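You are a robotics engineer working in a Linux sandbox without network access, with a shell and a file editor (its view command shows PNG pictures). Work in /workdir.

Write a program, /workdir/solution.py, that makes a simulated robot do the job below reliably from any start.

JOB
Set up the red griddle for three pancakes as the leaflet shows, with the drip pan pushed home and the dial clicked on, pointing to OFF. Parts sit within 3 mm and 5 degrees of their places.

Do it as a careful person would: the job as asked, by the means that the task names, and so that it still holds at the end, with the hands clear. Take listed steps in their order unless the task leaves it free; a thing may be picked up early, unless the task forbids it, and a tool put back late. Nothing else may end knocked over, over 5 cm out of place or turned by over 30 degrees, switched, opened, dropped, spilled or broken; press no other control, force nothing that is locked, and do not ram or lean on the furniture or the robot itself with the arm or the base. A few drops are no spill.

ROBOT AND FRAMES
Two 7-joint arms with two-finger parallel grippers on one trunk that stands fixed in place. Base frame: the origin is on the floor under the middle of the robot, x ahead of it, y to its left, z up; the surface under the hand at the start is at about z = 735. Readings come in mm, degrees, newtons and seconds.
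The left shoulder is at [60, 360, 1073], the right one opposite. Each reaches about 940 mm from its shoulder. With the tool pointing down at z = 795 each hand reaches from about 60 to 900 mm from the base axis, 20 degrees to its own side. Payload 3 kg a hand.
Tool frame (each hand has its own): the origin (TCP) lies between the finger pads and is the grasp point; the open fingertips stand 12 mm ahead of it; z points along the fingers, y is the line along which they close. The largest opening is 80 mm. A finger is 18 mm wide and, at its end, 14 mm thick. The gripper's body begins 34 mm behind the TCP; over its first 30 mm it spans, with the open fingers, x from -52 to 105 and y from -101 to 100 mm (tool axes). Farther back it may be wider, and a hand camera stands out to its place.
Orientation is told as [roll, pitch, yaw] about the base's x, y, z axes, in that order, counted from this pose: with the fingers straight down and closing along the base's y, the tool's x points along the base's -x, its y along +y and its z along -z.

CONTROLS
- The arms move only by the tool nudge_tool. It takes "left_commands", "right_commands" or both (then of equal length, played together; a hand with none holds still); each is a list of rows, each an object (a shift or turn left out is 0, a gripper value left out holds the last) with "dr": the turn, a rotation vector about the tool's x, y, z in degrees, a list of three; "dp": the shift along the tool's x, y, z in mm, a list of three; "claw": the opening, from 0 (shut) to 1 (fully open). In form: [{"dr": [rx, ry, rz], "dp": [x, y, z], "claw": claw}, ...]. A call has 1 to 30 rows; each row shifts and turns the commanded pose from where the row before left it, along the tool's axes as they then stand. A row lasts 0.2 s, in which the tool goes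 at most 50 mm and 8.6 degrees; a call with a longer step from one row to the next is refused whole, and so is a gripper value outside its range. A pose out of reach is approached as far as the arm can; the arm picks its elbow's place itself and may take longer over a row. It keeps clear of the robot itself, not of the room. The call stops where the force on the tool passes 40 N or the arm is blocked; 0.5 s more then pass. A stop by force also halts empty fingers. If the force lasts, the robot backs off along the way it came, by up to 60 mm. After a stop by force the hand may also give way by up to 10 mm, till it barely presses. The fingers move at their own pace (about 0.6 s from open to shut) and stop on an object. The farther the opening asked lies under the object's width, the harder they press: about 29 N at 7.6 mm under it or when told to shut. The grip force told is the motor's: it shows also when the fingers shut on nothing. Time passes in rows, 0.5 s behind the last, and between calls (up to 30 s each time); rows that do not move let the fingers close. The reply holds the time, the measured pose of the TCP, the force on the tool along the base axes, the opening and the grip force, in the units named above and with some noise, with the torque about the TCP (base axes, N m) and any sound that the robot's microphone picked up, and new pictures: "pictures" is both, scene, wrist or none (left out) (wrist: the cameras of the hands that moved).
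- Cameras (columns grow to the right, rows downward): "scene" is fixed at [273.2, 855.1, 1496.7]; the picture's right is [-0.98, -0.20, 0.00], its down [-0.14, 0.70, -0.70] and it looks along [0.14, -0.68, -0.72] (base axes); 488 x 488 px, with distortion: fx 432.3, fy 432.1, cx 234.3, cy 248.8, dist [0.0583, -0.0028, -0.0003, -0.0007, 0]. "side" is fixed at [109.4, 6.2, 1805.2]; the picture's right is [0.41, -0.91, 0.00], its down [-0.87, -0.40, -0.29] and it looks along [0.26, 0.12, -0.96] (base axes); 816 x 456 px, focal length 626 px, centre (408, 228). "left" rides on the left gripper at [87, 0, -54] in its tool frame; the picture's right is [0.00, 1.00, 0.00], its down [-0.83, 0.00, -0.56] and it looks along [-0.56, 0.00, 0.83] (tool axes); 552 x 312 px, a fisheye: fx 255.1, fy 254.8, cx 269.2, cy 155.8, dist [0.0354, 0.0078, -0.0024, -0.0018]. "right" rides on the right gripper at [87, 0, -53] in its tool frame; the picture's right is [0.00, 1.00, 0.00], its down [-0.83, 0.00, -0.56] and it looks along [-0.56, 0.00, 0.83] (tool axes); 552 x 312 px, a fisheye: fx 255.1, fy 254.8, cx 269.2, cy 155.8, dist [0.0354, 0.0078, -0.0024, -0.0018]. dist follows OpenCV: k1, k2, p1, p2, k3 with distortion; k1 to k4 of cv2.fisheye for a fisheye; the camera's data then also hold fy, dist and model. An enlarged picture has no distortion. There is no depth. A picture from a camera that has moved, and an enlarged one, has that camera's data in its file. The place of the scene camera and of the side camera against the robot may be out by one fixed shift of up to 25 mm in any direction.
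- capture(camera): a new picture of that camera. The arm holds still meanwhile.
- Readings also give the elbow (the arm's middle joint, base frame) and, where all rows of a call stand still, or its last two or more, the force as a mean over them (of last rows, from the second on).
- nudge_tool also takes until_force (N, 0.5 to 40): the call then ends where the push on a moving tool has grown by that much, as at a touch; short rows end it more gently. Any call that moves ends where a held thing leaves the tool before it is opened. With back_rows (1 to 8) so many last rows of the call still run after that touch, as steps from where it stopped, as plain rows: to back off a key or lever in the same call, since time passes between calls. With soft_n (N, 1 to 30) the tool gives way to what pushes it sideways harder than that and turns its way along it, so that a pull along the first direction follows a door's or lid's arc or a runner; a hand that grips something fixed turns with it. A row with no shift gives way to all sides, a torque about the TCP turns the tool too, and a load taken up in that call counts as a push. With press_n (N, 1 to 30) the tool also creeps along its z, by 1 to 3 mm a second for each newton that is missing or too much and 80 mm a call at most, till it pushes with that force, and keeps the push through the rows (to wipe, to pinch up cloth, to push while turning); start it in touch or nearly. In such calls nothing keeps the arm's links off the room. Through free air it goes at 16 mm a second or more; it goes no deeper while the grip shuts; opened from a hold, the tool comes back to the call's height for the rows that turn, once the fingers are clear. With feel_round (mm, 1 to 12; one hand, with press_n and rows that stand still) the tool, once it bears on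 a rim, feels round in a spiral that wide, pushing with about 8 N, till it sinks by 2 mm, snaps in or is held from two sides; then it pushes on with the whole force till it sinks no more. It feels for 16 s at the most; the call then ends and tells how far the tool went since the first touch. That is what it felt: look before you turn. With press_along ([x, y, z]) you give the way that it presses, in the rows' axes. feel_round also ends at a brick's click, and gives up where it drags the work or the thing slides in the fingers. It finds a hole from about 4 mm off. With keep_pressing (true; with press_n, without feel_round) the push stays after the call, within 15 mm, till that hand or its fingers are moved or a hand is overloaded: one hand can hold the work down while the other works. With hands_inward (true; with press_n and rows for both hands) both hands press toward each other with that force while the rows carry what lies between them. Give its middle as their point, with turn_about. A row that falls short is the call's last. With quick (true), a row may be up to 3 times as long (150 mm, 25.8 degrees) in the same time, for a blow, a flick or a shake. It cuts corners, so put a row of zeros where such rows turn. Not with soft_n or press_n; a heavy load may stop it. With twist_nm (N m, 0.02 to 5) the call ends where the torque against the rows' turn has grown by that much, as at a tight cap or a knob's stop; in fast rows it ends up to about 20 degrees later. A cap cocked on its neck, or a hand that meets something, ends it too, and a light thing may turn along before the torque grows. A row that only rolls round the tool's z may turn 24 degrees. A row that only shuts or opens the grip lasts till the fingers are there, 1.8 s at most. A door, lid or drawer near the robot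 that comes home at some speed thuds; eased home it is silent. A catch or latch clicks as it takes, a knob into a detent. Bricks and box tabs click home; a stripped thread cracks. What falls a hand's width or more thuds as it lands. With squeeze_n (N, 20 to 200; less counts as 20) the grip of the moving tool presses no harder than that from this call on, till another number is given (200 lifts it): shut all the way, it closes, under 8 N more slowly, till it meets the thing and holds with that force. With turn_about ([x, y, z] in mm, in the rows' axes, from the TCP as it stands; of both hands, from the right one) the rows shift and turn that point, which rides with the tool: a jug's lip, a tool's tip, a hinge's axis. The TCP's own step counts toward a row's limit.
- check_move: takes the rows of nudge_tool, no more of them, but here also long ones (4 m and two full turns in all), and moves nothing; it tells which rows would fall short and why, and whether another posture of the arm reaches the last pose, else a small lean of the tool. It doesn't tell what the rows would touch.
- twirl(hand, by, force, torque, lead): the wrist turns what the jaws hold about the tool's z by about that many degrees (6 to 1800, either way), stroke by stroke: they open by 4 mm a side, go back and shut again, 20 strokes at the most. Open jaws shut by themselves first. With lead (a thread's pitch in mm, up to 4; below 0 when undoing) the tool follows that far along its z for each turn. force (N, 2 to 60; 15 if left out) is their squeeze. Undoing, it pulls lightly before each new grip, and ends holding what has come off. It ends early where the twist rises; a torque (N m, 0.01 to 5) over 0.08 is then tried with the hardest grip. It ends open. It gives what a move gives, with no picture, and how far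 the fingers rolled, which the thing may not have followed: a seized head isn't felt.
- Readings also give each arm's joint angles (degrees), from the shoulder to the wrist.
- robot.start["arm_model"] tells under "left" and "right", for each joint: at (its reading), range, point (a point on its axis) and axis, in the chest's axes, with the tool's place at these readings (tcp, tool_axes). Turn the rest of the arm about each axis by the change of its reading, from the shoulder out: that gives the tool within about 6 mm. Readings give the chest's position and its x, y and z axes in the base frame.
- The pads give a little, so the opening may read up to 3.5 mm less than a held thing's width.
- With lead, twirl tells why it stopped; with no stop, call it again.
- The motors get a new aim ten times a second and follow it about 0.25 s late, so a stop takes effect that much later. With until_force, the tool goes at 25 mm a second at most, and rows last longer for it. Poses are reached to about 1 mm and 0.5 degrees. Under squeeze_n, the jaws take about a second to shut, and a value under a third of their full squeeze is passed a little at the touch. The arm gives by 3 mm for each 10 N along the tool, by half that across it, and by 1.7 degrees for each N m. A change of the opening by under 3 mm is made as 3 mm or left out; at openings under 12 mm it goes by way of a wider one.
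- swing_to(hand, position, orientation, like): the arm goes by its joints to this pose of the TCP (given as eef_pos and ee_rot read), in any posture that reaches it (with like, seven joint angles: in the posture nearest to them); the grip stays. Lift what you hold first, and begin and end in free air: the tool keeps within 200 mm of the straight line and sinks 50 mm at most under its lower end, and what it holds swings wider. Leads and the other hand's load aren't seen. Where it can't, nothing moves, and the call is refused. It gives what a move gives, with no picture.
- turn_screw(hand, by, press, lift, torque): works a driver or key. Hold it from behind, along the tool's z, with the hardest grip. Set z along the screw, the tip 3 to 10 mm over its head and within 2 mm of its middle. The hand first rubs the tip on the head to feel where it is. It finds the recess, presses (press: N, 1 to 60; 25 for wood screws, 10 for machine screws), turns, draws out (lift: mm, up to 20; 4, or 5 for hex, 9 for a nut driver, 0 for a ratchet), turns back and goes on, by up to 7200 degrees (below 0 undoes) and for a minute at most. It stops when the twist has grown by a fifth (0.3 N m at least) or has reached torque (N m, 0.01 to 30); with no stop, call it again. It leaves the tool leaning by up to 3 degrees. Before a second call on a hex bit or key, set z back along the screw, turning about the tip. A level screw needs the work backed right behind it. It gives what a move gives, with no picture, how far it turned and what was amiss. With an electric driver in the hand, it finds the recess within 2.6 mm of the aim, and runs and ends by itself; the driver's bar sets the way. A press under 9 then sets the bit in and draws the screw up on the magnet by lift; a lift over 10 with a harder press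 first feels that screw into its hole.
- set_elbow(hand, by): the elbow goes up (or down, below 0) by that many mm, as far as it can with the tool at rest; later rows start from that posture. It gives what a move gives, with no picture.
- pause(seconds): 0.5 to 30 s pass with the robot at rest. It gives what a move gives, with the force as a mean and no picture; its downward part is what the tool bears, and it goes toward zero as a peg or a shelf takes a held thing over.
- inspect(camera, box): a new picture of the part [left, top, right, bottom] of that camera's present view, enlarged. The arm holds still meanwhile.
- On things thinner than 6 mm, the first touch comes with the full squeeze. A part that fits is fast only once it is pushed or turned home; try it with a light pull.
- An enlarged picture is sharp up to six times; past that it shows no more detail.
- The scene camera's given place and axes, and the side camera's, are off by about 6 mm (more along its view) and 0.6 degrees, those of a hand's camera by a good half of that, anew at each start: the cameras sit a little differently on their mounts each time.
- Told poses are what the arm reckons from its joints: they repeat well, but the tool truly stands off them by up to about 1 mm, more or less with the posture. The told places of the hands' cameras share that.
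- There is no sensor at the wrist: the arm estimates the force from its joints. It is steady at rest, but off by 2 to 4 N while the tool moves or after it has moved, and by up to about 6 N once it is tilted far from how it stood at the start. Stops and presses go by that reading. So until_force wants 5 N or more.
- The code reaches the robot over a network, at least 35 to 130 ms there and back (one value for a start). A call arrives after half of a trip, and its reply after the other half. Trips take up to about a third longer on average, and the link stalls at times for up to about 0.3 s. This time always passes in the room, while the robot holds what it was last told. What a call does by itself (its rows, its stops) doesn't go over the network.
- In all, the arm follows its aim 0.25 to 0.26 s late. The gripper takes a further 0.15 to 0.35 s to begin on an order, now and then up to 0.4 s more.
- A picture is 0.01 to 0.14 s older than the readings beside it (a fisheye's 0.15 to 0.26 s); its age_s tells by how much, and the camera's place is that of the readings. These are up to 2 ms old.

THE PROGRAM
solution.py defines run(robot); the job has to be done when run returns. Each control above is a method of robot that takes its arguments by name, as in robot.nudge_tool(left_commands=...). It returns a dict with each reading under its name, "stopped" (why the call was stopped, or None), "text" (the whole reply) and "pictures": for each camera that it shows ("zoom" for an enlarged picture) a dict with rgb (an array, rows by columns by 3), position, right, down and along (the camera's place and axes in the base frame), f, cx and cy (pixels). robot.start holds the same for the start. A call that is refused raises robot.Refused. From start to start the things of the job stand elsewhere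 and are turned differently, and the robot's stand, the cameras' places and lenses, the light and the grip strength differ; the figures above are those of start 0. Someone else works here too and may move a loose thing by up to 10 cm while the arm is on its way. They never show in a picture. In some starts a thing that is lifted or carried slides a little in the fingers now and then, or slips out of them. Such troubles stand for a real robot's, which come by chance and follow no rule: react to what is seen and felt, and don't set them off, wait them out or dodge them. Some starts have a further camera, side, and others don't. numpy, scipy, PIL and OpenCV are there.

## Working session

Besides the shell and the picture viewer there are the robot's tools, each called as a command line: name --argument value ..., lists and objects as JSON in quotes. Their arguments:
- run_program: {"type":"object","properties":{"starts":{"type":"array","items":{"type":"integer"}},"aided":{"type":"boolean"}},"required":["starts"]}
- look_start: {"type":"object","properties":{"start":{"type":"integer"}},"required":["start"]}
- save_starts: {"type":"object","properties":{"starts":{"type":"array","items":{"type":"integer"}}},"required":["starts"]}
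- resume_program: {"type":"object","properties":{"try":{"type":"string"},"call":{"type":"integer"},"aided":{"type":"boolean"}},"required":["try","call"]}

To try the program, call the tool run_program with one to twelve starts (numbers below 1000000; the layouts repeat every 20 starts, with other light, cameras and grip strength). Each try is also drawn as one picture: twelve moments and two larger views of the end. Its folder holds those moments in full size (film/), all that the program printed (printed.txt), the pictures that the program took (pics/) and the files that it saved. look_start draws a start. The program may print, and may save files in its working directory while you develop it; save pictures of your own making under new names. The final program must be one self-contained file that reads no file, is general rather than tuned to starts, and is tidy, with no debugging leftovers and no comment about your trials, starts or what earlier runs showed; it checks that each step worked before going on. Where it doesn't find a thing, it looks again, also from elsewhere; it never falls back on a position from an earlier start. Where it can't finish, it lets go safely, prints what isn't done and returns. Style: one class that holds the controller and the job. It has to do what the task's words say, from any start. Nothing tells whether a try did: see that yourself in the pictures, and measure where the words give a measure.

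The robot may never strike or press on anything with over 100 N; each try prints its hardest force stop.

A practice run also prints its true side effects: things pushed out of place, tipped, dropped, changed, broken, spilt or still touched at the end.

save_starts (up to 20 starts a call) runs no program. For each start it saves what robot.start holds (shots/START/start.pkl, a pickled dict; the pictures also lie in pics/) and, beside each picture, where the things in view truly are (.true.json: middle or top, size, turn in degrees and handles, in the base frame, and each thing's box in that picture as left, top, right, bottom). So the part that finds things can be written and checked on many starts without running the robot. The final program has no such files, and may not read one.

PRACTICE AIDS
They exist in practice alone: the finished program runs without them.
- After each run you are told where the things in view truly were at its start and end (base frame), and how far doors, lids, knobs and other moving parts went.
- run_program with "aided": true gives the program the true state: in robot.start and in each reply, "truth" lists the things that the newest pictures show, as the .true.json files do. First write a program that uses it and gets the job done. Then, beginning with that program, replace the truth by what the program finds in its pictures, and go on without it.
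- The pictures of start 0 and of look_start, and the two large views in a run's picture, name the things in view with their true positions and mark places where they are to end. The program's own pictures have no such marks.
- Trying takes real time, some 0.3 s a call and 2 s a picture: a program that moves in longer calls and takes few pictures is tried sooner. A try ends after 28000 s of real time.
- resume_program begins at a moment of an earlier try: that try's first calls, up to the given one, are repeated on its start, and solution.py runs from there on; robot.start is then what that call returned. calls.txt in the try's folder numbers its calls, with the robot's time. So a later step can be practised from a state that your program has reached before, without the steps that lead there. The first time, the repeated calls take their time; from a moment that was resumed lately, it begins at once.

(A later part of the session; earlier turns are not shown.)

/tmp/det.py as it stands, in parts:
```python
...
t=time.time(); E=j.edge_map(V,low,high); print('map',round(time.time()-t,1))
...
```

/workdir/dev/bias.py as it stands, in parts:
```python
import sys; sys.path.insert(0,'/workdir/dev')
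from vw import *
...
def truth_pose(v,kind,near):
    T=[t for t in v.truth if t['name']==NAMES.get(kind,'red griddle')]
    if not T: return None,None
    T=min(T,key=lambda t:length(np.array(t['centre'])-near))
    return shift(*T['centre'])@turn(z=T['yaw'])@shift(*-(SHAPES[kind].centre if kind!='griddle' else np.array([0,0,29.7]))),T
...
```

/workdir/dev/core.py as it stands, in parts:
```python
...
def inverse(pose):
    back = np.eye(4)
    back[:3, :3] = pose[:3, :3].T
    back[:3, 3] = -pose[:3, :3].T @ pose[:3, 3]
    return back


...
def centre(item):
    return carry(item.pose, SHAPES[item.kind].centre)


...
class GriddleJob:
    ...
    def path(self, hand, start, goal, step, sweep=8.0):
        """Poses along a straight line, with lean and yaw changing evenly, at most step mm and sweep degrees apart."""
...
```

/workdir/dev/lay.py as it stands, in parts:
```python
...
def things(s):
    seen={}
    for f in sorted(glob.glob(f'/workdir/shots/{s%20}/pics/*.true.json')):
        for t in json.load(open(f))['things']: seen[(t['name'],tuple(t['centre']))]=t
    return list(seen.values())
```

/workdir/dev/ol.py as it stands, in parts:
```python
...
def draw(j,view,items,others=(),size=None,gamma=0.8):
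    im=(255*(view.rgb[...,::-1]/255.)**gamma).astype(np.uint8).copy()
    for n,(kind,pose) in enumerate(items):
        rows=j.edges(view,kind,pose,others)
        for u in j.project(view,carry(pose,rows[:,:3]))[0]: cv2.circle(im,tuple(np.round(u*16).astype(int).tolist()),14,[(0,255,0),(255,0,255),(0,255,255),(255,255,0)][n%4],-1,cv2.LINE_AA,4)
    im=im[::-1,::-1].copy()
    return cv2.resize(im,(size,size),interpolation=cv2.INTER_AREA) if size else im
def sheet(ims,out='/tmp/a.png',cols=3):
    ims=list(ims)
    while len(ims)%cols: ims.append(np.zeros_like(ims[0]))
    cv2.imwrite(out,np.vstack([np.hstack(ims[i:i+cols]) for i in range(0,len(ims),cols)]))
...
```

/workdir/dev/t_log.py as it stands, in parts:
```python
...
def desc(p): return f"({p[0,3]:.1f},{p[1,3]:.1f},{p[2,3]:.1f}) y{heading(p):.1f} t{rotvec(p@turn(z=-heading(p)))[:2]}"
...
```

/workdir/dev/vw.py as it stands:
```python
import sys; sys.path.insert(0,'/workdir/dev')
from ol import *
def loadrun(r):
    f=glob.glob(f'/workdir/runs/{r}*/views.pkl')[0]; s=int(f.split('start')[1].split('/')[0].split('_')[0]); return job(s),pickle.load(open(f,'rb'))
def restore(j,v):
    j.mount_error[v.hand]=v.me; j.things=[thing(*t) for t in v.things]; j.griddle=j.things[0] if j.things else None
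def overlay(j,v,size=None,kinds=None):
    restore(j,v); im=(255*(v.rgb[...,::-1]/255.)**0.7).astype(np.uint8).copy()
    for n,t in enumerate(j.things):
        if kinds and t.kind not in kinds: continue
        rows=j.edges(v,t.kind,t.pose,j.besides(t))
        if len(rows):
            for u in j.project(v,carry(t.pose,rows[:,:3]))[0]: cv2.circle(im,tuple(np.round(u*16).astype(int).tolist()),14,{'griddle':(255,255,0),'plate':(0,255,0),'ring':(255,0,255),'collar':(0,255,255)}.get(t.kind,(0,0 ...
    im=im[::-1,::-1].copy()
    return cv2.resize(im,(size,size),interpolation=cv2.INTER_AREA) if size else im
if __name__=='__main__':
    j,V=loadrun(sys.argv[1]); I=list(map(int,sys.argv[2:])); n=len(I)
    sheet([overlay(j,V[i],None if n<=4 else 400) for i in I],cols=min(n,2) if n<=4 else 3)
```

run_program --starts '[3,5,7,9]' --aided true

```text
start 3: the program ran to its end; ended at 491 s after 275 calls; force stops 0; side effects: none; picture: runs/014_start3/film.png
truly, at the start (base frame, mm): red griddle middle [518.0, 165.0, 765.0], turned -95.0 degrees; griddle plate middle [545.0, 598.0, 758.0], turned 12.0 degrees; pancake ring middle [353.0, 352.0, 761.0], turned -126.0 degrees; paper collar middle [336.0, 52.0, 761.0], turned -179.0 degrees; steam cover middle [278.0, -274.0, 785.0], turned 131.0 degrees; pancake ring middle [459.0, 392.0, 763.0], turned 78.0 degrees; paper collar middle [445.0, -132.0, 769.0], turned -90.0 degrees; steam cover middle [478.0, -241.0, 788.0], turned 151.0 degrees; pancake ring middle [550.0, 425.0, 763.0], turned -90.0 degrees; paper collar middle [582.0, -66.0, 769.0], turned -87.0 degrees; steam cover middle [589.0, -273.0, 785.0], turned 179.0 degrees; drip pan middle [329.0, -62.0, 754.0], turned 130.0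 degrees; heat dial middle [515.0, -47.0, 752.0], turned -65.0 degrees; beater whisk middle [685.0, -361.0, 819.0], turned -90.0 degrees; whisk rack middle [685.0, -395.0, 800.0], turned -90.0 degrees; beater whisk middle [685.0, -429.0, 819.0], turned -90.0 degrees
truly, at the end (base frame, mm): red griddle middle [518.0, 165.0, 765.0], turned -95.0 degrees; griddle plate middle [549.0, 162.0, 796.0], turned -95.0 degrees; pancake ring middle [553.0, 249.0, 806.0], turned -71.0 degrees; paper collar middle [537.0, 76.0, 812.0], turned 175.0 degrees; steam cover middle [544.0, 162.0, 831.0], turned 126.0 degrees; pancake ring middle [544.0, 163.0, 806.0], turned 73.0 degrees; paper collar middle [543.0, 163.0, 812.0], turned -50.0 degrees; steam cover middle [552.0, 248.0, 831.0], turned 146.0 degrees; pancake ring middle [537.0, 77.0, 806.0], turned -95.0 degrees; paper collar middle [553.0, 249.0, 812.0], turned -75.0 degrees; steam cover middle [536.0, 77.0, 831.0], turned -141.0 degrees; drip pan middle [456.0, 240.0, 756.0], turned -95.0 degrees; heat dial middle [451.0, 70.0, 792.0], turned -98.0 degrees; brass pinion middle [553.0, -711.0, 743.0], turned -90.0 degrees; pump collar middle [560.0, 764.0, 744.0], turned -90.0 degrees; brass pinion middle [553.0, -655.0, 743.0], turned -90.0 degrees
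The griddle is set up.

start 5: the program ran to its end; ended at 1689 s after 915 calls; force stops 0; side effects: none; picture: runs/014_start5/film.png
truly, at the start (base frame, mm): red griddle middle [556.0, 232.0, 765.0], turned -91.0 degrees; griddle plate middle [438.0, 656.0, 758.0], turned 21.0 degrees; pancake ring middle [398.0, 367.0, 755.0], turned -68.0 degrees; paper collar middle [388.0, -74.0, 769.0], turned -91.0 degrees; steam cover middle [382.0, -174.0, 788.0], turned -91.0 degrees; pancake ring middle [403.0, 477.0, 763.0], turned -78.0 degrees; paper collar middle [476.0, -96.0, 769.0], turned -2.0 degrees; steam cover middle [487.0, -197.0, 788.0], turned -26.0 degrees; pancake ring middle [600.0, 475.0, 763.0], turned -90.0 degrees; paper collar middle [620.0, -92.0, 769.0], turned 88.0 degrees; steam cover middle [608.0, -186.0, 788.0], turned 10.0 degrees; drip pan middle [401.0, 51.0, 753.0], turned 2.0 degrees; heat dial middle [478.0, 23.0, 752.0], turned -124.0 degrees; beater whisk middle [735.0, -311.0, 819.0], turned -90.0 degrees; whisk rack middle [735.0, -345.0, 800.0], turned -90.0 degrees; beater whisk middle [735.0, -379.0, 819.0], turned -90.0 degrees
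truly, at the end (base frame, mm): red griddle middle [567.0, 230.0, 765.0], turned -93.0 degrees; griddle plate middle [597.0, 229.0, 796.0], turned -93.0 degrees; pancake ring middle [597.0, 316.0, 806.0], turned -26.0 degrees; paper collar middle [592.0, 230.0, 812.0], turned -55.0 degrees; steam cover middle [591.0, 229.0, 831.0], turned -94.0 degrees; pancake ring middle [592.0, 230.0, 806.0], turned -36.0 degrees; paper collar middle [597.0, 315.0, 812.0], turned -4.0 degrees; steam cover middle [597.0, 315.0, 831.0], turned -29.0 degrees; pancake ring middle [587.0, 143.0, 806.0], turned -94.0 degrees; paper collar middle [587.0, 143.0, 812.0], turned 126.0 degrees; steam cover middle [586.0, 143.0, 831.0], turned 21.0 degrees; drip pan middle [505.0, 305.0, 756.0], turned -93.0 degrees; heat dial middle [478.0, 23.0, 752.0], turned -124.0 degrees; thumb nut middle [603.0, -722.0, 743.0], turned -90.0 degrees; brass pinion middle [603.0, -661.0, 743.0], turned -90.0 degrees; thumb nut middle [603.0, -784.0, 743.0], turned -90.0 degrees
Stopped: the pan could not be put in its place. Not in place: pan, dial.

start 7: the program ran to its end; ended at 884 s after 547 calls; force stops 0; side effects: none; picture: runs/014_start7/film.png
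truly, at the start (base frame, mm): red griddle middle [504.0, 282.0, 765.0], turned -95.0 degrees; griddle plate middle [489.0, 676.0, 758.0], turned 0.0 degrees; pancake ring middle [332.0, 475.0, 763.0], turned 113.0 degrees; paper collar middle [337.0, -29.0, 769.0], turned -90.0 degrees; steam cover middle [333.0, -129.0, 788.0], turned -90.0 degrees; pancake ring middle [448.0, 557.0, 763.0], turned -93.0 degrees; paper collar middle [445.0, -32.0, 769.0], turned -90.0 degrees; steam cover middle [445.0, -129.0, 788.0], turned -90.0 degrees; pancake ring middle [591.0, 550.0, 763.0], turned 5.0 degrees; paper collar middle [553.0, -29.0, 769.0], turned -90.0 degrees; steam cover middle [568.0, -189.0, 786.0], turned 26.0 degrees; drip pan middle [388.0, 53.0, 754.0], turned -90.0 degrees; heat dial middle [321.0, 151.0, 744.0], turned 70.0 degrees; beater whisk middle [685.0, -261.0, 819.0], turned -90.0 degrees; whisk rack middle [685.0, -295.0, 800.0], turned -90.0 degrees; beater whisk middle [685.0, -329.0, 819.0], turned -90.0 degrees
truly, at the end (base frame, mm): red griddle middle [510.0, 280.0, 765.0], turned -94.0 degrees; griddle plate middle [540.0, 277.0, 796.0], turned -94.0 degrees; pancake ring middle [541.0, 363.0, 806.0], turned 138.0 degrees; paper collar middle [529.0, 192.0, 812.0], turned -48.0 degrees; steam cover middle [534.0, 278.0, 831.0], turned -92.0 degrees; pancake ring middle [534.0, 278.0, 806.0], turned -71.0 degrees; paper collar middle [535.0, 278.0, 812.0], turned -49.0 degrees; steam cover middle [541.0, 363.0, 831.0], turned -94.0 degrees; pancake ring middle [528.0, 192.0, 806.0], turned 0.0 degrees; paper collar middle [540.0, 363.0, 812.0], turned -94.0 degrees; steam cover middle [529.0, 192.0, 831.0], turned 70.0 degrees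; drip pan middle [449.0, 355.0, 756.0], turned -94.0 degrees; heat dial middle [445.0, 185.0, 792.0], turned -102.0 degrees; thumb nut middle [553.0, -672.0, 743.0], turned -90.0 degrees; thumb nut middle [553.0, -734.0, 743.0], turned -90.0 degrees; red drive gear middle [537.0, -825.0, 767.0], turned -90.0 degrees
Stopped: the dial could not be put in its place. Not in place: dial.

start 9: the program ran to its end; ended at 613 s after 350 calls; force stops 0; side effects: none; picture: runs/014_start9/film.png
truly, at the start (base frame, mm): red griddle middle [529.0, 163.0, 765.0], turned -90.0 degrees; griddle plate middle [430.0, 583.0, 758.0], turned -3.0 degrees; pancake ring middle [364.0, 297.0, 755.0], turned 39.0 degrees; paper collar middle [363.0, -119.0, 769.0], turned -27.0 degrees; steam cover middle [314.0, -234.0, 788.0], turned -68.0 degrees; pancake ring middle [467.0, 454.0, 763.0], turned 92.0 degrees; paper collar middle [443.0, -130.0, 769.0], turned -91.0 degrees; steam cover middle [441.0, -227.0, 788.0], turned -91.0 degrees; pancake ring middle [550.0, 425.0, 763.0], turned -90.0 degrees; paper collar middle [620.0, -124.0, 767.0], turned -23.0 degrees; steam cover middle [570.0, -239.0, 788.0], turned 44.0 degrees; drip pan middle [325.0, 51.0, 746.0], turned -157.0 degrees; heat dial middle [404.0, -49.0, 752.0], turned -102.0 degrees; beater whisk middle [685.0, -361.0, 819.0], turned -90.0 degrees; whisk rack middle [685.0, -395.0, 800.0], turned -90.0 degrees; beater whisk middle [685.0, -429.0, 819.0], turned -90.0 degrees
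truly, at the end (base frame, mm): red griddle middle [530.0, 163.0, 765.0], turned -90.0 degrees; griddle plate middle [561.0, 163.0, 796.0], turned -90.0 degrees; pancake ring middle [557.0, 249.0, 806.0], turned 83.0 degrees; paper collar middle [557.0, 77.0, 812.0], turned -27.0 degrees; steam cover middle [556.0, 77.0, 831.0], turned -69.0 degrees; pancake ring middle [556.0, 163.0, 806.0], turned 121.0 degrees; paper collar middle [557.0, 249.0, 812.0], turned -92.0 degrees; steam cover middle [557.0, 249.0, 831.0], turned -96.0 degrees; pancake ring middle [556.0, 77.0, 806.0], turned -94.0 degrees; paper collar middle [557.0, 163.0, 812.0], turned 21.0 degrees; steam cover middle [556.0, 163.0, 831.0], turned 44.0 degrees; drip pan middle [464.0, 233.0, 756.0], turned -90.0 degrees; heat dial middle [404.0, -49.0, 752.0], turned -102.0 degrees; brass pinion middle [553.0, -711.0, 743.0], turned -90.0 degrees; brass pinion middle [553.0, -655.0, 743.0], turned -90.0 degrees; thumb nut middle [553.0, -772.0, 743.0], turned -90.0 degrees
CRASH
```

```bash
cd /workdir; sed -n '/== pan/,$p' runs/014_start3/log.txt | cut -c1-200; echo ------ 9; sed -n '/== pan/,$p' runs/014_start9/log.txt | cut -c1-200 | tail -50; echo ----- 5;  sed -n '/== pan/,$p' runs/014_start5/log.txt | cut -c1-200 | head -48
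```

```text
== pan -70 call 220 t380.8
  plan call 220 0s right cost 3.1 at (244.3,-166.9,5.9) y-135.0 t[0. 0.] grip 0 yaw 220 lean 0 spot False
   confirm v87 True [1.22 1.21 1.21] d (0.7,0.4,0.2) y0.1 t[0.7 0.4] z6.1 lean 0.7 
   confirm v88 True [1.12 1.13 1.12] d (0.4,-0.2,0.8) y0.2 t[-0.6 -0.4] z6.8 lean 0.1 
  seize -> True w25.7 F[-1.2 -0.6 -1.5] J[22, 26, 18, 144, -38, 14, -145]
   held v89 True [1.26] d (0.0,-1.5,-0.0) y-0.4 t[-0.7 -0.1]
   base v90 True [1.10] d (0.1,-0.9,0.0) y0.1 t[0. 0.] z-0.0
   ! call 235 t410.3 nudge_tool TOUCH 
  brace True left (-153.4,42.4,47.5) y135.0 t[  0.2 -45. ] w0.0 F[-2.2  6.3 26.5] J[-41, 37, 34, 125, 36, 42, -1]
   ! call 238 t419.1 nudge_tool TOUCH 
   held v91 True [1.17] d (0.4,-1.5,1.0) y-0.0 t[ 0.  -0.2]
  push -> False off [ 0.2 63.1  0.3] w25.7 F[10.3  0.2 -3.8] J[73, 49, -10, 94, 12, 38, 61] yaw -5 strain 0.00
  brace True left (-154.5,42.4,47.0) y135.1 t[  0.1 -45.1] w0.0 F[-1.8  7.  25.8] J[-41, 37, 34, 124, 36, 43, -1]
   held v92 True [0.51 0.66] d (-1.7,3.5,-1.7) y0.8 t[1.9 0.8]
  push -> True off [2.5 1.6 1.9] w25.7 F[-14.2  -2.7  -0.2] J[68, 53, -10, 86, 12, 42, 57] yaw -5 strain 0.00
   confirm v93 True [0.72 0.69 0.66 0.74 0.71 0.70] d (1.9,1.9,0.6) y-0.6 t[-0.7 -0.6] z8.9 lean 1.0 
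  check -> True off [ 1.1 -0.3  1. ]
== dial 100 call 247 t436.5
  plan call 247 1s right cost 2.9 at (212.0,17.1,6.8) y30.0 t[-0.  0.] grip 26 yaw 55 lean 18 spot False
   confirm v94 True [1.33 1.34 1.34] d (-2.2,1.1,0.9) y0.2 t[-0. -0.] z7.7 lean 0.0 
   confirm v95 True [1.24 1.23 1.23] d (0.5,-0.1,0.3) y-0.1 t[-0.1 -0.6] z8.0 lean 0.7 
  seize -> True w28.8 F[ 3.6 -0.5 -2.2] J[30, 34, 10, 130, 44, -1, -62]
   held v96 True [0.94] d (0.6,-0.2,0.8) y-1.9 t[1.2 1.5]
   base v97 True [0.97] d (-0.8,0.4,-0.0) y-0.1 t[0. 0.] z-0.0
   ! call 259 t456.2 nudge_tool TOUCH 
   ! call 260 t463.3 nudge_tool stopped in row 2 (right hand): it sank and bears again, or is held from two sides; the commanded pose is now the measured one 
   held v98 True [1.11] d (0.5,-0.4,0.5) y5.2 t[1.5 1.3]
   ! call 263 t467.2 nudge_tool TOUCH ['heard: snap']
  push -> True off [1.4 0.9 0.4] w28.8 F[2.2 0.6 0.9] J[82, 35, -29, 126, 33, 13, 6] yaw 22 strain 0.00
   confirm v99 True [1.41 1.40 1.41] d (-0.8,0.1,0.1) y-2.9 t[-0.3  0. ] z49.5 lean 0.5 
  check -> True off [0.7 1.  2.7]
  >> review call 266
   base v100 True [0.99] d (0.7,0.4,0.1) y-0.1 t[0. 0.] z0.1
   confirm v100 True [1.11 1.06 1.08] d (-0.2,-0.0,-0.2) y-0.0 t[-0.1  0. ] z51.1 lean 0.1 cover
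   confirm v100 True [0.95 1.02 1.00] d (-0.1,0.9,-1.3) y-0.0 t[ 0. -0.] z50.0 lean 0.1 cover
   confirm v100 True [1.09 1.11 1.12] d (0.3,0.4,-0.4) y-0.0 t[-0.1  0.1] z50.9 lean 0.1 cover
   confirm v100 True [0.86 0.81 0.78] d (-0.7,-0.5,0.4) y1.7 t[-0. -0.] z10.5 lean 0.1 pan
   confirm v100 True [1.11 1.13 1.11] d (0.4,-0.0,-0.2) y-2.9 t[-0.  0.] z48.4 lean 0.0 dial
  review left []
  >> swing right True w79.7 F[-0.1  0.1 -1. ] J[75, -26, -101, 109, -28, 68, -16] -> w79.7 F[2.  0.3 0.6] J[-37, 7, 2, 110, 0, 63, -35]
end 491.2 (517.7,165.1,735.1) y-95.2 t[0. 0.] cpu 56
------ 9
Traceback (most recent call last):
  File "solution.py", line 1488, in run
    try: j.run()
         ~~~~~^^
  File "solution.py", line 1398, in run
    self.work()
    ~~~~~~~~~^^
  File "solution.py", line 1481, in work
    try: w()
         ~^^
  File "solution.py", line 1392, in work
    self.advance(*steps[0])
    ~~~~~~~~~~~~^^^^^^^^^^^
  File "solution.py", line 1421, in g
    r=f(*a,**k)
  File "solution.py", line 1381, in advance
    elif self.can_do(plan) and self.approach(plan) and not self.is_home(plan.part, place):
                               ~~~~~~~~~~~~~^^^^^^
  File "solution.py", line 1421, in g
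    r=f(*a,**k)
  File "solution.py", line 1206, in approach
    self.look_for(hand, part)
    ~~~~~~~~~~~~~^^^^^^^^^^^^
  File "solution.py", line 1421, in g
    r=f(*a,**k)
  File "solution.py", line 991, in look_for
    self.detect(views, spot[:2] - reach, spot[:2] + reach, fallen=True)
    ~~~~~~~~~~~^^^^^^^^^^^^^^^^^^^^^^^^^^^^^^^^^^^^^^^^^^^^^^^^^^^^^^^^
  File "solution.py", line 1421, in g
    r=f(*a,**k)
  File "solution.py", line 897, in detect
    found += self.sightings(views, self.proposals(kind, edge_map, low, SHAPES[kind].tilts, floors, 16))
             ~~~~~~~~~~~~~~^^^^^^^^^^^^^^^^^^^^^^^^^^^^^^^^^^^^^^^^^^^^^^^^^^^^^^^^^^^^^^^^^^^^^^^^^^^^
  File "solution.py", line 885, in sightings
    part.pose, merit = self.recognise_resting(part.kind, part.pose, self.best_views(views, part), (3, 3, 3, tilt, tilt, 4))
                       ~~~~~~~~~~~~~~~~~~~~~~^^^^^^^^^^^^^^^^^^^^^^^^^^^^^^^^^^^^^^^^^^^^^^^^^^^^^^^^^^^^^^^^^^^^^^^^^^^^^^
  File "solution.py", line 749, in recognise_resting
    pose, merit = self.recognise(kind, guess, views, doubt, others, count)
                  ~~~~~~~~~~~~~~^^^^^^^^^^^^^^^^^^^^^^^^^^^^^^^^^^^^^^^^^^
  File "solution.py", line 1421, in g
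    r=f(*a,**k)
  File "solution.py", line 737, in recognise
    pose, share = self.fit(kind, self.search(kind, guess, views, doubt, others, count=count)[0], views, 2.0, doubt, others)
                  ~~~~~~~~^^^^^^^^^^^^^^^^^^^^^^^^^^^^^^^^^^^^^^^^^^^^^^^^^^^^^^^^^^^^^^^^^^^^^^^^^^^^^^^^^^^^^^^^^^^^^^^^^
  File "solution.py", line 644, in fit
    hand = views[0].hand
           ~~~~~^^^
IndexError: list index out of range

end 612.9 (527.0,163.6,735.0) y-89.9 t[0. 0.] cpu 92
----- 5
== pan -70 call 231 t408.7
  plan call 231 0s right cost 4.3 at (186.4,-149.1,7.3) y92.7 t[ 0.2 -8.9] grip 1 yaw 91 lean 1 spot False
   confirm v92 True [1.23] d (-0.7,0.8,-1.0) y0.2 t[ 0.3 -0.1] z6.3 lean 8.5 
   confirm v93 True [1.06] d (-0.0,0.9,-0.1) y0.1 t[0.1 0.3] z6.0 lean 8.4 
  seize -> True w25.5 F[-1.   1.3  0.1] J[18, 32, 25, 132, -34, 21, -20]
   held v94 True [1.07] d (-0.4,-1.3,-0.1) y1.2 t[0.8 0.3]
   base v95 True [1.10] d (0.2,0.1,0.1) y0.1 t[0. 0.] z0.1
   ! call 244 t431.6 nudge_tool TOUCH 
  brace True left (-154.2,42.0,47.3) y134.9 t[  0.2 -45.3] w0.0 F[-3.3  6.9 26. ] J[-12, 36, -3, 115, 54, 60, -12]
   held v96 True [0.79 0.68] d (0.3,4.4,1.1) y-1.0 t[ 4.8 -0.6]
  push -> False off [ 1.4 -4.3  4.5] w25.5 F[-24.8  -6.1   2.5] J[57, 65, 6, 62, -18, 50, 72] yaw -2 strain 0.62
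  brace True left (-154.3,42.0,47.1) y134.9 t[  0.2 -45.3] w0.0 F[-1.5  7.3 28.8] J[-12, 36, -3, 115, 55, 60, -12]
   held v97 True [0.57 0.93] d (0.4,-3.8,5.0) y-0.8 t[ 3.8 -0.6]
  push -> True off [ 2.4 -0.6  3.5] w25.5 F[-32.8  -4.   -0.7] J[54, 67, 9, 59, -15, 54, 68] yaw -1 strain 0.71
   confirm v98 True [0.38 0.81 0.82 0.80] d (-0.1,12.2,-2.2) y-2.2 t[-3.2  1.1] z10.4 lean 0.0 
  check -> False off [  1.6 -12.9   3. ]
  >> search_table call 256
  detect v99-109 13s: [] missing {'pan': 1}
  detect v110-121 13s: [] missing {'pan': 1}
  >> search_table call 303
  detect v122-133 17s: [] missing {'pan': 1}
  detect v134-143 11s: [] missing {'pan': 1}
  >> search_table call 348
  detect v144-154 11s: [] missing {'pan': 1}
  detect v155-166 12s: [('pan', '(48.2,130.3,86.9) y31.2 t[-150.2  -40.7]')] missing {}
  plan call 395 2s left cost 19.8 at (48.2,130.3,86.9) y31.2 t[-150.2  -40.7] grip T52 yaw -0 lean 9 spot (-277.8,-27.8,46.2) y-45.0 t[-64.2  64.2]
   confirm v167 False [0.51 0.43] d (0.0,0.0,0.0) y0.0 t[0. 0.] z86.9 lean 155.6 
  >> look_for call 398
  detect v168-170 5s: [] missing {'pan': 1}
  >> search_table call 404
  detect v171-182 11s: [('pan', '(-116.6,123.7,38.9) y-17.8 t[-154.9   29.1]')] missing {}
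  approach -> False
  >> search_table call 428
  detect v183-194 11s: [] missing {'pan': 1}
  detect v195-204 10s: [] missing {'pan': 1}
  >> search_table call 473
  detect v205-214 11s: [('pan', '(7.9,93.7,86.0) y-104.0 t[99.6 -6.7]')] missing {}
  >> search_table call 493
  detect v215-224 11s: [('pan', '(-89.2,166.5,45.4) y-85.0 t[109.6 -10. ]')] missing {}
  >> search_table call 513
  detect v225-235 11s: [] missing {'pan': 1}
  detect v236-247 10s: [('pan', '(45.9,129.5,88.1) y28.1 t[-149.9  -37. ]')] missing {}
  plan call 560 2s left cost 19.0 at (45.9,129.5,88.1) y28.1 t[-149.9  -37. ] grip T52 yaw -0 lean 8 spot (-277.8,-27.8,46.2) y-45.0 t[-64.2  64.2]
   confirm v248 False [0.40 0.41] d (0.0,0.0,0.0) y0.0 t[0. 0.] z88.2 lean 154.4 
  >> look_for call 563
  detect v249-251 4s: [] missing {'pan': 1}
  >> search_table call 569
  detect v252-263 11s: [] missing {'pan': 1}
```

```bash
cd /workdir && echo ------ 9; sed -n '/== pan/,/Traceback/p' runs/014_start9/log.txt | cut -c1-190 | head -60; echo ----- 7;  sed -n '/== pan/,$p' runs/014_start7/log.txt | cut -c1-190 | head -52
```

```text
------ 9
== pan -70 call 231 t411.9
  plan call 231 0s left cost 7.4 at (111.5,-203.0,-0.6) y-66.8 t[-0.  0.] grip 0 yaw -67 lean 0 spot (350.0,-20.0,0.0) y0.0 t[0. 0.]
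   confirm v89 True [1.21 1.21 1.20] d (0.2,1.1,-0.5) y-0.7 t[0.1 0. ] z-1.2 lean 0.1 
   confirm v90 True [1.09 1.06 1.03] d (-0.5,0.3,0.6) y0.5 t[0.5 0.4] z-0.6 lean 0.7 
  seize -> True w25.5 F[-1.4  0.6  0.6] J[48, 21, -1, 158, 0, 0, -19]
  >> put_aside call 238
   held v91 True [1.38] d (-0.3,-0.6,0.3) y-0.7 t[-1.  -0.3]
   ! call 242 t429.1 nudge_tool TOUCH 
   confirm v92 True [1.24 1.24 1.24] d (-0.2,0.5,-0.9) y-0.0 t[ 0.4 -0.1] z7.1 lean 0.1 
  plan call 245 0s right cost 2.2 at (349.9,-19.4,7.1) y-0.2 t[0.1 0. ] grip 0 yaw -0 lean 0 spot False
   confirm v93 True [1.28 1.26 1.26] d (-1.1,0.4,-0.6) y0.0 t[0.5 0.1] z6.5 lean 0.6 
   confirm v94 True [1.14 1.14 1.22] d (0.7,-0.1,0.5) y0.0 t[-0.5 -0.1] z7.0 lean 0.1 
  seize -> True w25.5 F[ 0.1 -0.8  0.7] J[17, 24, 4, 145, -8, 11, 29]
   held v95 True [1.23] d (-0.4,-1.2,1.4) y-0.5 t[ 0.9 -0. ]
   base v96 True [1.10] d (-0.5,-1.4,0.1) y0.1 t[0. 0.] z0.0
   ! call 259 t461.5 nudge_tool TOUCH 
  brace True left (-153.0,41.7,47.4) y134.9 t[  0.2 -45.4] w0.0 F[-4.4  7.5 29.3] J[32, 40, -42, 123, 80, 73, -20]
   held v97 True [1.27] d (0.8,0.3,0.2) y-0.8 t[ 0.4 -0.4]
  push -> True off [ 1.3 -1.   1.2] w25.5 F[-17.2  -4.4   5.1] J[47, 53, 13, 87, -14, 42, 65] yaw 1 strain 0.00
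   confirm v98 True [0.86 0.87 0.81] d (-0.2,1.5,-1.3) y0.6 t[-0.3  0.6] z7.5 lean 0.0 
  check -> False off [ 2.6 -2.5  0.3]
  plan call 269 0s right cost 5.1 at (-70.6,-64.0,7.5) y-0.3 t[ 0. -0.] grip 0 yaw -0 lean 0 spot False
   confirm v99 True [0.96 0.91 0.93] d (0.1,0.4,-0.9) y0.6 t[0. 0.] z6.6 lean 0.0 
   confirm v100 True [0.74 0.84 0.69] d (0.1,0.2,-0.2) y-0.9 t[0. 0.] z6.4 lean 0.0 
  seize -> True w26.0 F[ 0.4 -0.9  1.4] J[49, 52, 11, 88, -14, 41, 67]
   ! call 279 t499.1 nudge_tool TOUCH 
  brace True left (-151.9,41.0,48.4) y135.4 t[ -0.  -45.6] w0.0 F[-4.4  1.9 27.3] J[30, 38, -39, 124, 79, 72, -19]
   held v101 True [1.09] d (-0.4,-1.4,3.0) y-0.6 t[ 0.8 -1. ]
  push -> True off [ 0.1 -1.8  1.5] w26.0 F[-10.9  -2.2  -1.5] J[48, 53, 12, 87, -14, 42, 66] yaw -0 strain 0.00
   confirm v102 True [0.65 0.61 0.60 0.83 0.72 0.60] d (-0.3,1.1,-3.6) y-0.5 t[-1.8  0. ] z6.4 lean 1.9 
  check -> False off [ 3.6 -3.   2.3]
  plan call 287 0s right cost 5.8 at (-70.1,-63.5,6.4) y-1.3 t[-1.5 -1.2] grip 1 yaw -1 lean 9 spot False
   confirm v103 True [0.93 0.91 0.94] d (-0.2,1.1,-0.2) y0.3 t[1.4 1.2] z6.1 lean 0.0 
   confirm v104 True [0.68 0.63 0.70 0.72 0.63 0.72] d (-0.3,0.1,1.3) y0.6 t[ 0. -0.] z7.5 lean 0.1 
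  approach -> False
  >> search_table call 292
  detect v105-116 13s: [('pan', '(-140.8,126.7,87.7) y-168.2 t[-154.4  -27.8]')] missing {}
  >> search_table call 316
  detect v117-128 12s: [('pan', '(-114.5,-54.2,47.5) y-92.0 t[ 0. -0.]')] missing {}
  plan call 340 0s left cost 12.5 at (-114.5,-54.2,47.5) y-92.0 t[ 0. -0.] grip 1 yaw -92 lean 10 spot (350.0,-20.0,0.0) y0.0 t[0. 0.]
   confirm v129 False [0.18 0.21] d (0.0,0.0,0.0) y0.0 t[0. 0.] z47.5 lean 0.0 
  >> look_for call 344
Traceback (most recent call last):
----- 7
== pan -70 call 217 t380.1
  plan call 217 0s right cost 7.4 at (237.1,-95.7,6.7) y5.3 t[-0.  0.] grip 1 yaw 0 lean 10 spot False
   confirm v86 True [1.24 1.24 1.23] d (0.7,1.1,0.3) y-0.3 t[ 0.4 -0. ] z6.9 lean 0.3 
   confirm v87 True [1.01 1.07 1.07] d (0.5,-0.4,0.8) y0.1 t[-0.2 -0. ] z7.7 lean 0.1 
  seize -> True w25.6 F[-0.3  0.5 -0.1] J[42, 30, 9, 133, -50, 16, 97]
   held v88 True [1.08] d (-0.8,-1.4,-0.3) y0.5 t[0.7 0.3]
   base v89 True [1.08] d (-0.4,0.3,0.1) y0.2 t[0. 0.] z-0.1
   ! call 230 t401.5 nudge_tool TOUCH 
  brace True left (-152.3,41.1,48.8) y135.3 t[  0.2 -45.2] w0.0 F[-4.5  0.8 28.1] J[-16, 33, -5, 119, 50, 63, -17]
   held v90 True [0.69 0.68] d (0.1,4.0,1.0) y0.0 t[3.7 0.3]
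  push -> False off [ 0.8 -3.7  3.2] w25.6 F[-22.5  -3.5   2.6] J[59, 76, 16, 43, -28, 61, 81] yaw -5 strain 1.01
  brace True left (-152.6,41.1,48.6) y135.3 t[  0.2 -45. ] w0.0 F[-3.3  2.9 27. ] J[-16, 33, -5, 119, 50, 63, -17]
   held v91 True [0.76 0.75] d (0.1,-2.9,5.5) y-1.3 t[ 5.2 -0.8]
  push -> False off [ 3.3 -2.3  5.4] w25.6 F[-26.2   2.5  -1.3] J[60, 82, 18, 31, -25, 68, 77] yaw -5 strain 1.11
  brace True left (-153.2,41.5,47.5) y135.3 t[  0.2 -45.2] w0.0 F[-4.5  3.1 28.2] J[-16, 33, -5, 119, 50, 63, -18]
   held v92 False [0.59 0.55 0.61] d (0.0,0.0,0.0) y0.0 t[0. 0.]
  push -> False off [1.8 5.8 0.9] w25.6 F[-15.9  -0.1   4.5] J[58, 84, 23, 29, -24, 70, 73] yaw -4 strain 1.12
  >> put_aside call 243
   held v93 True [1.13] d (-0.2,0.3,0.9) y0.7 t[-0.   0.2]
   ! call 247 t445.4 nudge_tool TOUCH 
   confirm v94 True [1.22 1.22 1.21] d (0.2,0.3,-0.3) y0.5 t[0.6 0.2] z7.8 lean 0.4 
  >> review call 250
   base v95 True [1.06] d (0.6,0.5,0.0) y-0.1 t[0. 0.] z-0.0
   confirm v95 True [1.14 1.14 1.14] d (-0.4,-0.3,-0.2) y-0.0 t[-0.3  0.2] z51.0 lean 0.4 cover
   confirm v95 True [1.11 1.06 1.08] d (0.9,-0.7,-0.5) y0.0 t[-0.2 -0.3] z50.7 lean 0.4 cover
   confirm v95 True [1.13 1.12 1.15] d (-0.1,-1.3,-0.3) y-0.0 t[-0. -0.] z50.8 lean 0.1 cover
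  review left ['pan', 'dial']
  check -> False off [419.3 -47.1   0.7]
  plan call 256 0s right cost 7.3 at (349.3,-19.4,7.8) y0.5 t[0.4 0.1] grip 1 yaw -4 lean 10 spot False
   confirm v98 True [1.25 1.25 1.25] d (0.1,-0.2,-0.3) y-0.0 t[-0.3 -0.1] z7.4 lean 0.1 
   confirm v99 True [1.09 1.11 1.13] d (-0.1,0.1,0.5) y0.0 t[0. 0.] z7.9 lean 0.1 
  seize -> True w25.6 F[-2.   1.   0.2] J[7, 30, 25, 138, -73, 19, 103]
   held v100 True [1.03] d (-0.3,-2.7,-1.5) y0.9 t[-1.7  0.1]
   base v101 True [1.08] d (0.4,0.2,-0.1) y0.1 t[0. 0.] z-0.1
   ! call 269 t481.4 nudge_tool TOUCH 
  brace True left (-153.1,41.4,48.6) y134.7 t[ -0.2 -45. ] w0.0 F[-3.3  2.4 27. ] J[-17, 33, -4, 119, 49, 62, -17]
   held v102 True [0.71 0.69] d (1.8,5.0,1.4) y-0.9 t[ 5.3 -0.5]
  push -> False off [ 2.5 -2.8  5. ] w25.6 F[-25.7 -18.3   3.7] J[54, 78, 30, 43, -45, 64, 87] yaw -5 strain 0.98
  brace True left (-152.6,43.0,47.9) y134.9 t[  0.4 -45. ] w0.0 F[ 1.3  3.5 27. ] J[-17, 33, -4, 119, 49, 62, -18]
   held v103 True [1.34] d (-1.0,-0.2,0.2) y-0.0 t[ 1.  -0.9]
  push -> False off [ 2.7 -9.3  1.7] w25.6 F[-30.  -20.8   2.7] J[54, 82, 32, 36, -42, 67, 81] yaw -4 strain 1.06
   held v104 True [0.81] d (-0.5,-3.7,0.2) y1.3 t[-4.3  0.8]
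   base v105 True [1.08] d (-0.2,5.4,0.6) y0.4 t[0. 0.] z0.5
  brace True left (-153.2,39.8,47.4) y134.6 t[ -0.2 -45. ] w0.0 F[ 2.3  3.6 29. ] J[-17, 34, -4, 118, 49, 62, -17]
   held v106 False [0.66 0.49 -0.12] d (0.0,0.0,0.0) y0.0 t[0. 0.]
  push -> False off [ 2.5 -0.8  0.5] w25.6 F[-17.5  -7.6   2.6] J[53, 80, 31, 41, -45, 64, 85] yaw -5 strain 1.01
  >> put_aside call 287
   held v107 True [1.01] d (0.1,-0.5,-0.7) y0.7 t[-0.3  0.3]
   ! call 291 t533.2 nudge_tool TOUCH 
   confirm v108 True [1.18 1.24 1.21] d (0.3,1.1,0.2) y-1.4 t[-0.5 -0. ] z7.9 lean 0.1 
  >> review call 294
   base v109 True [1.06] d (0.4,0.2,-0.4) y-0.1 t[0. 0.] z0.0
```

```bash
cd /workdir && cat > /tmp/v.py <<'E'
import sys; sys.path.insert(0,'/workdir/dev')
from bias import *
ims=[]
for r,i in (('014_start5',96),('014_start7',90),('014_start9',97),('014_start5',98),('014_start9',98),('014_start9',100)):
    j,V=loadrun(r); v=V[i]; restore(j,v); part=[t for t in j.things if t.kind=='pan'][0]
    P,T=truth_pose(v,'pan',centre(part)); G,_=truth_pose(v,'griddle',centre(part))
    print(r,i,'believed',desc(part.pose),'true',desc(P),T['tilt'],T['size'],T['foot_top_z'],'G',desc(j.griddle.pose),desc(G),'rel',desc(inverse(G)@P))
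    restore(j,V[i+1]); j.mount_error[v.hand]=v.me
    im=draw(j,v,[('pan',V[i+1].things[[t[0] for t in V[i+1].things].index('pan')][1] if 'pan' in [t[0] for t in V[i+1].things] else part.pose)],[j.griddle],gamma=0.6); ims.append(cv2.resize(im,(480,480)))
sheet(ims)
E
python3 /tmp/v.py
```

```text
014_start5 96 believed (490.1,304.3,743.8) yaw -91.0 lean 0.6 true (491.0,305.0,745.0) yaw -92.0 lean 0.0 1 [70.0, 92.0, 22.0] [743.0, 768.0] G (555.2,231.3,735.1) yaw -91.2 lean 0.0 (556.0,232.0,735.3) yaw -91.0 lean 0.0 rel (-71.9,-66.3,9.7) yaw -1.0 lean 0.0
014_start7 90 believed (441.7,358.3,743.8) yaw -94.6 lean 0.5 true (444.0,358.0,745.0) yaw -96.0 lean 0.0 1 [70.0, 92.0, 22.0] [744.0, 768.0] G (502.7,282.3,734.9) yaw -94.6 lean 0.0 (504.0,282.0,735.3) yaw -95.0 lean 0.0 rel (-70.5,-66.4,9.7) yaw -1.0 lean 0.0
014_start9 97 believed (461.0,234.7,743.6) yaw -90.0 lean 0.3 true (462.0,233.0,744.0) yaw -90.0 lean 0.0 0 [70.0, 92.0, 22.0] [743.0, 766.0] G (527.0,163.6,735.0) yaw -89.9 lean 0.0 (529.0,163.0,735.3) yaw -90.0 lean 0.0 rel (-70.0,-67.0,8.7) yaw 0.0 lean 0.0
014_start5 98 believed (490.8,304.4,746.8) yaw -92.0 lean 3.4 true (505.0,305.0,745.0) yaw -93.0 lean 0.0 1 [70.0, 92.0, 22.0] [744.0, 767.0] G (555.2,231.3,735.1) yaw -91.2 lean 0.0 (567.0,230.0,735.3) yaw -93.0 lean 0.0 rel (-71.7,-65.8,9.7) yaw 0.0 lean 0.0
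014_start9 98 believed (461.4,233.9,743.8) yaw -90.8 lean 0.7 true (463.0,233.0,744.0) yaw -90.0 lean 0.0 2 [70.0, 92.0, 22.0] [743.0, 768.0] G (527.0,163.6,735.0) yaw -89.9 lean 0.0 (530.0,163.0,735.3) yaw -90.0 lean 0.0 rel (-70.0,-67.0,8.7) yaw 0.0 lean 0.0
014_start9 100 believed (463.2,233.9,741.6) yaw -89.6 lean 0.0 true (463.0,233.0,744.0) yaw -90.0 lean 0.0 2 [70.0, 92.0, 22.0] [743.0, 768.0] G (527.0,163.6,735.0) yaw -89.9 lean 0.0 (530.0,163.0,735.3) yaw -90.0 lean 0.0 rel (-70.0,-67.0,8.7) yaw 0.0 lean 0.0
```

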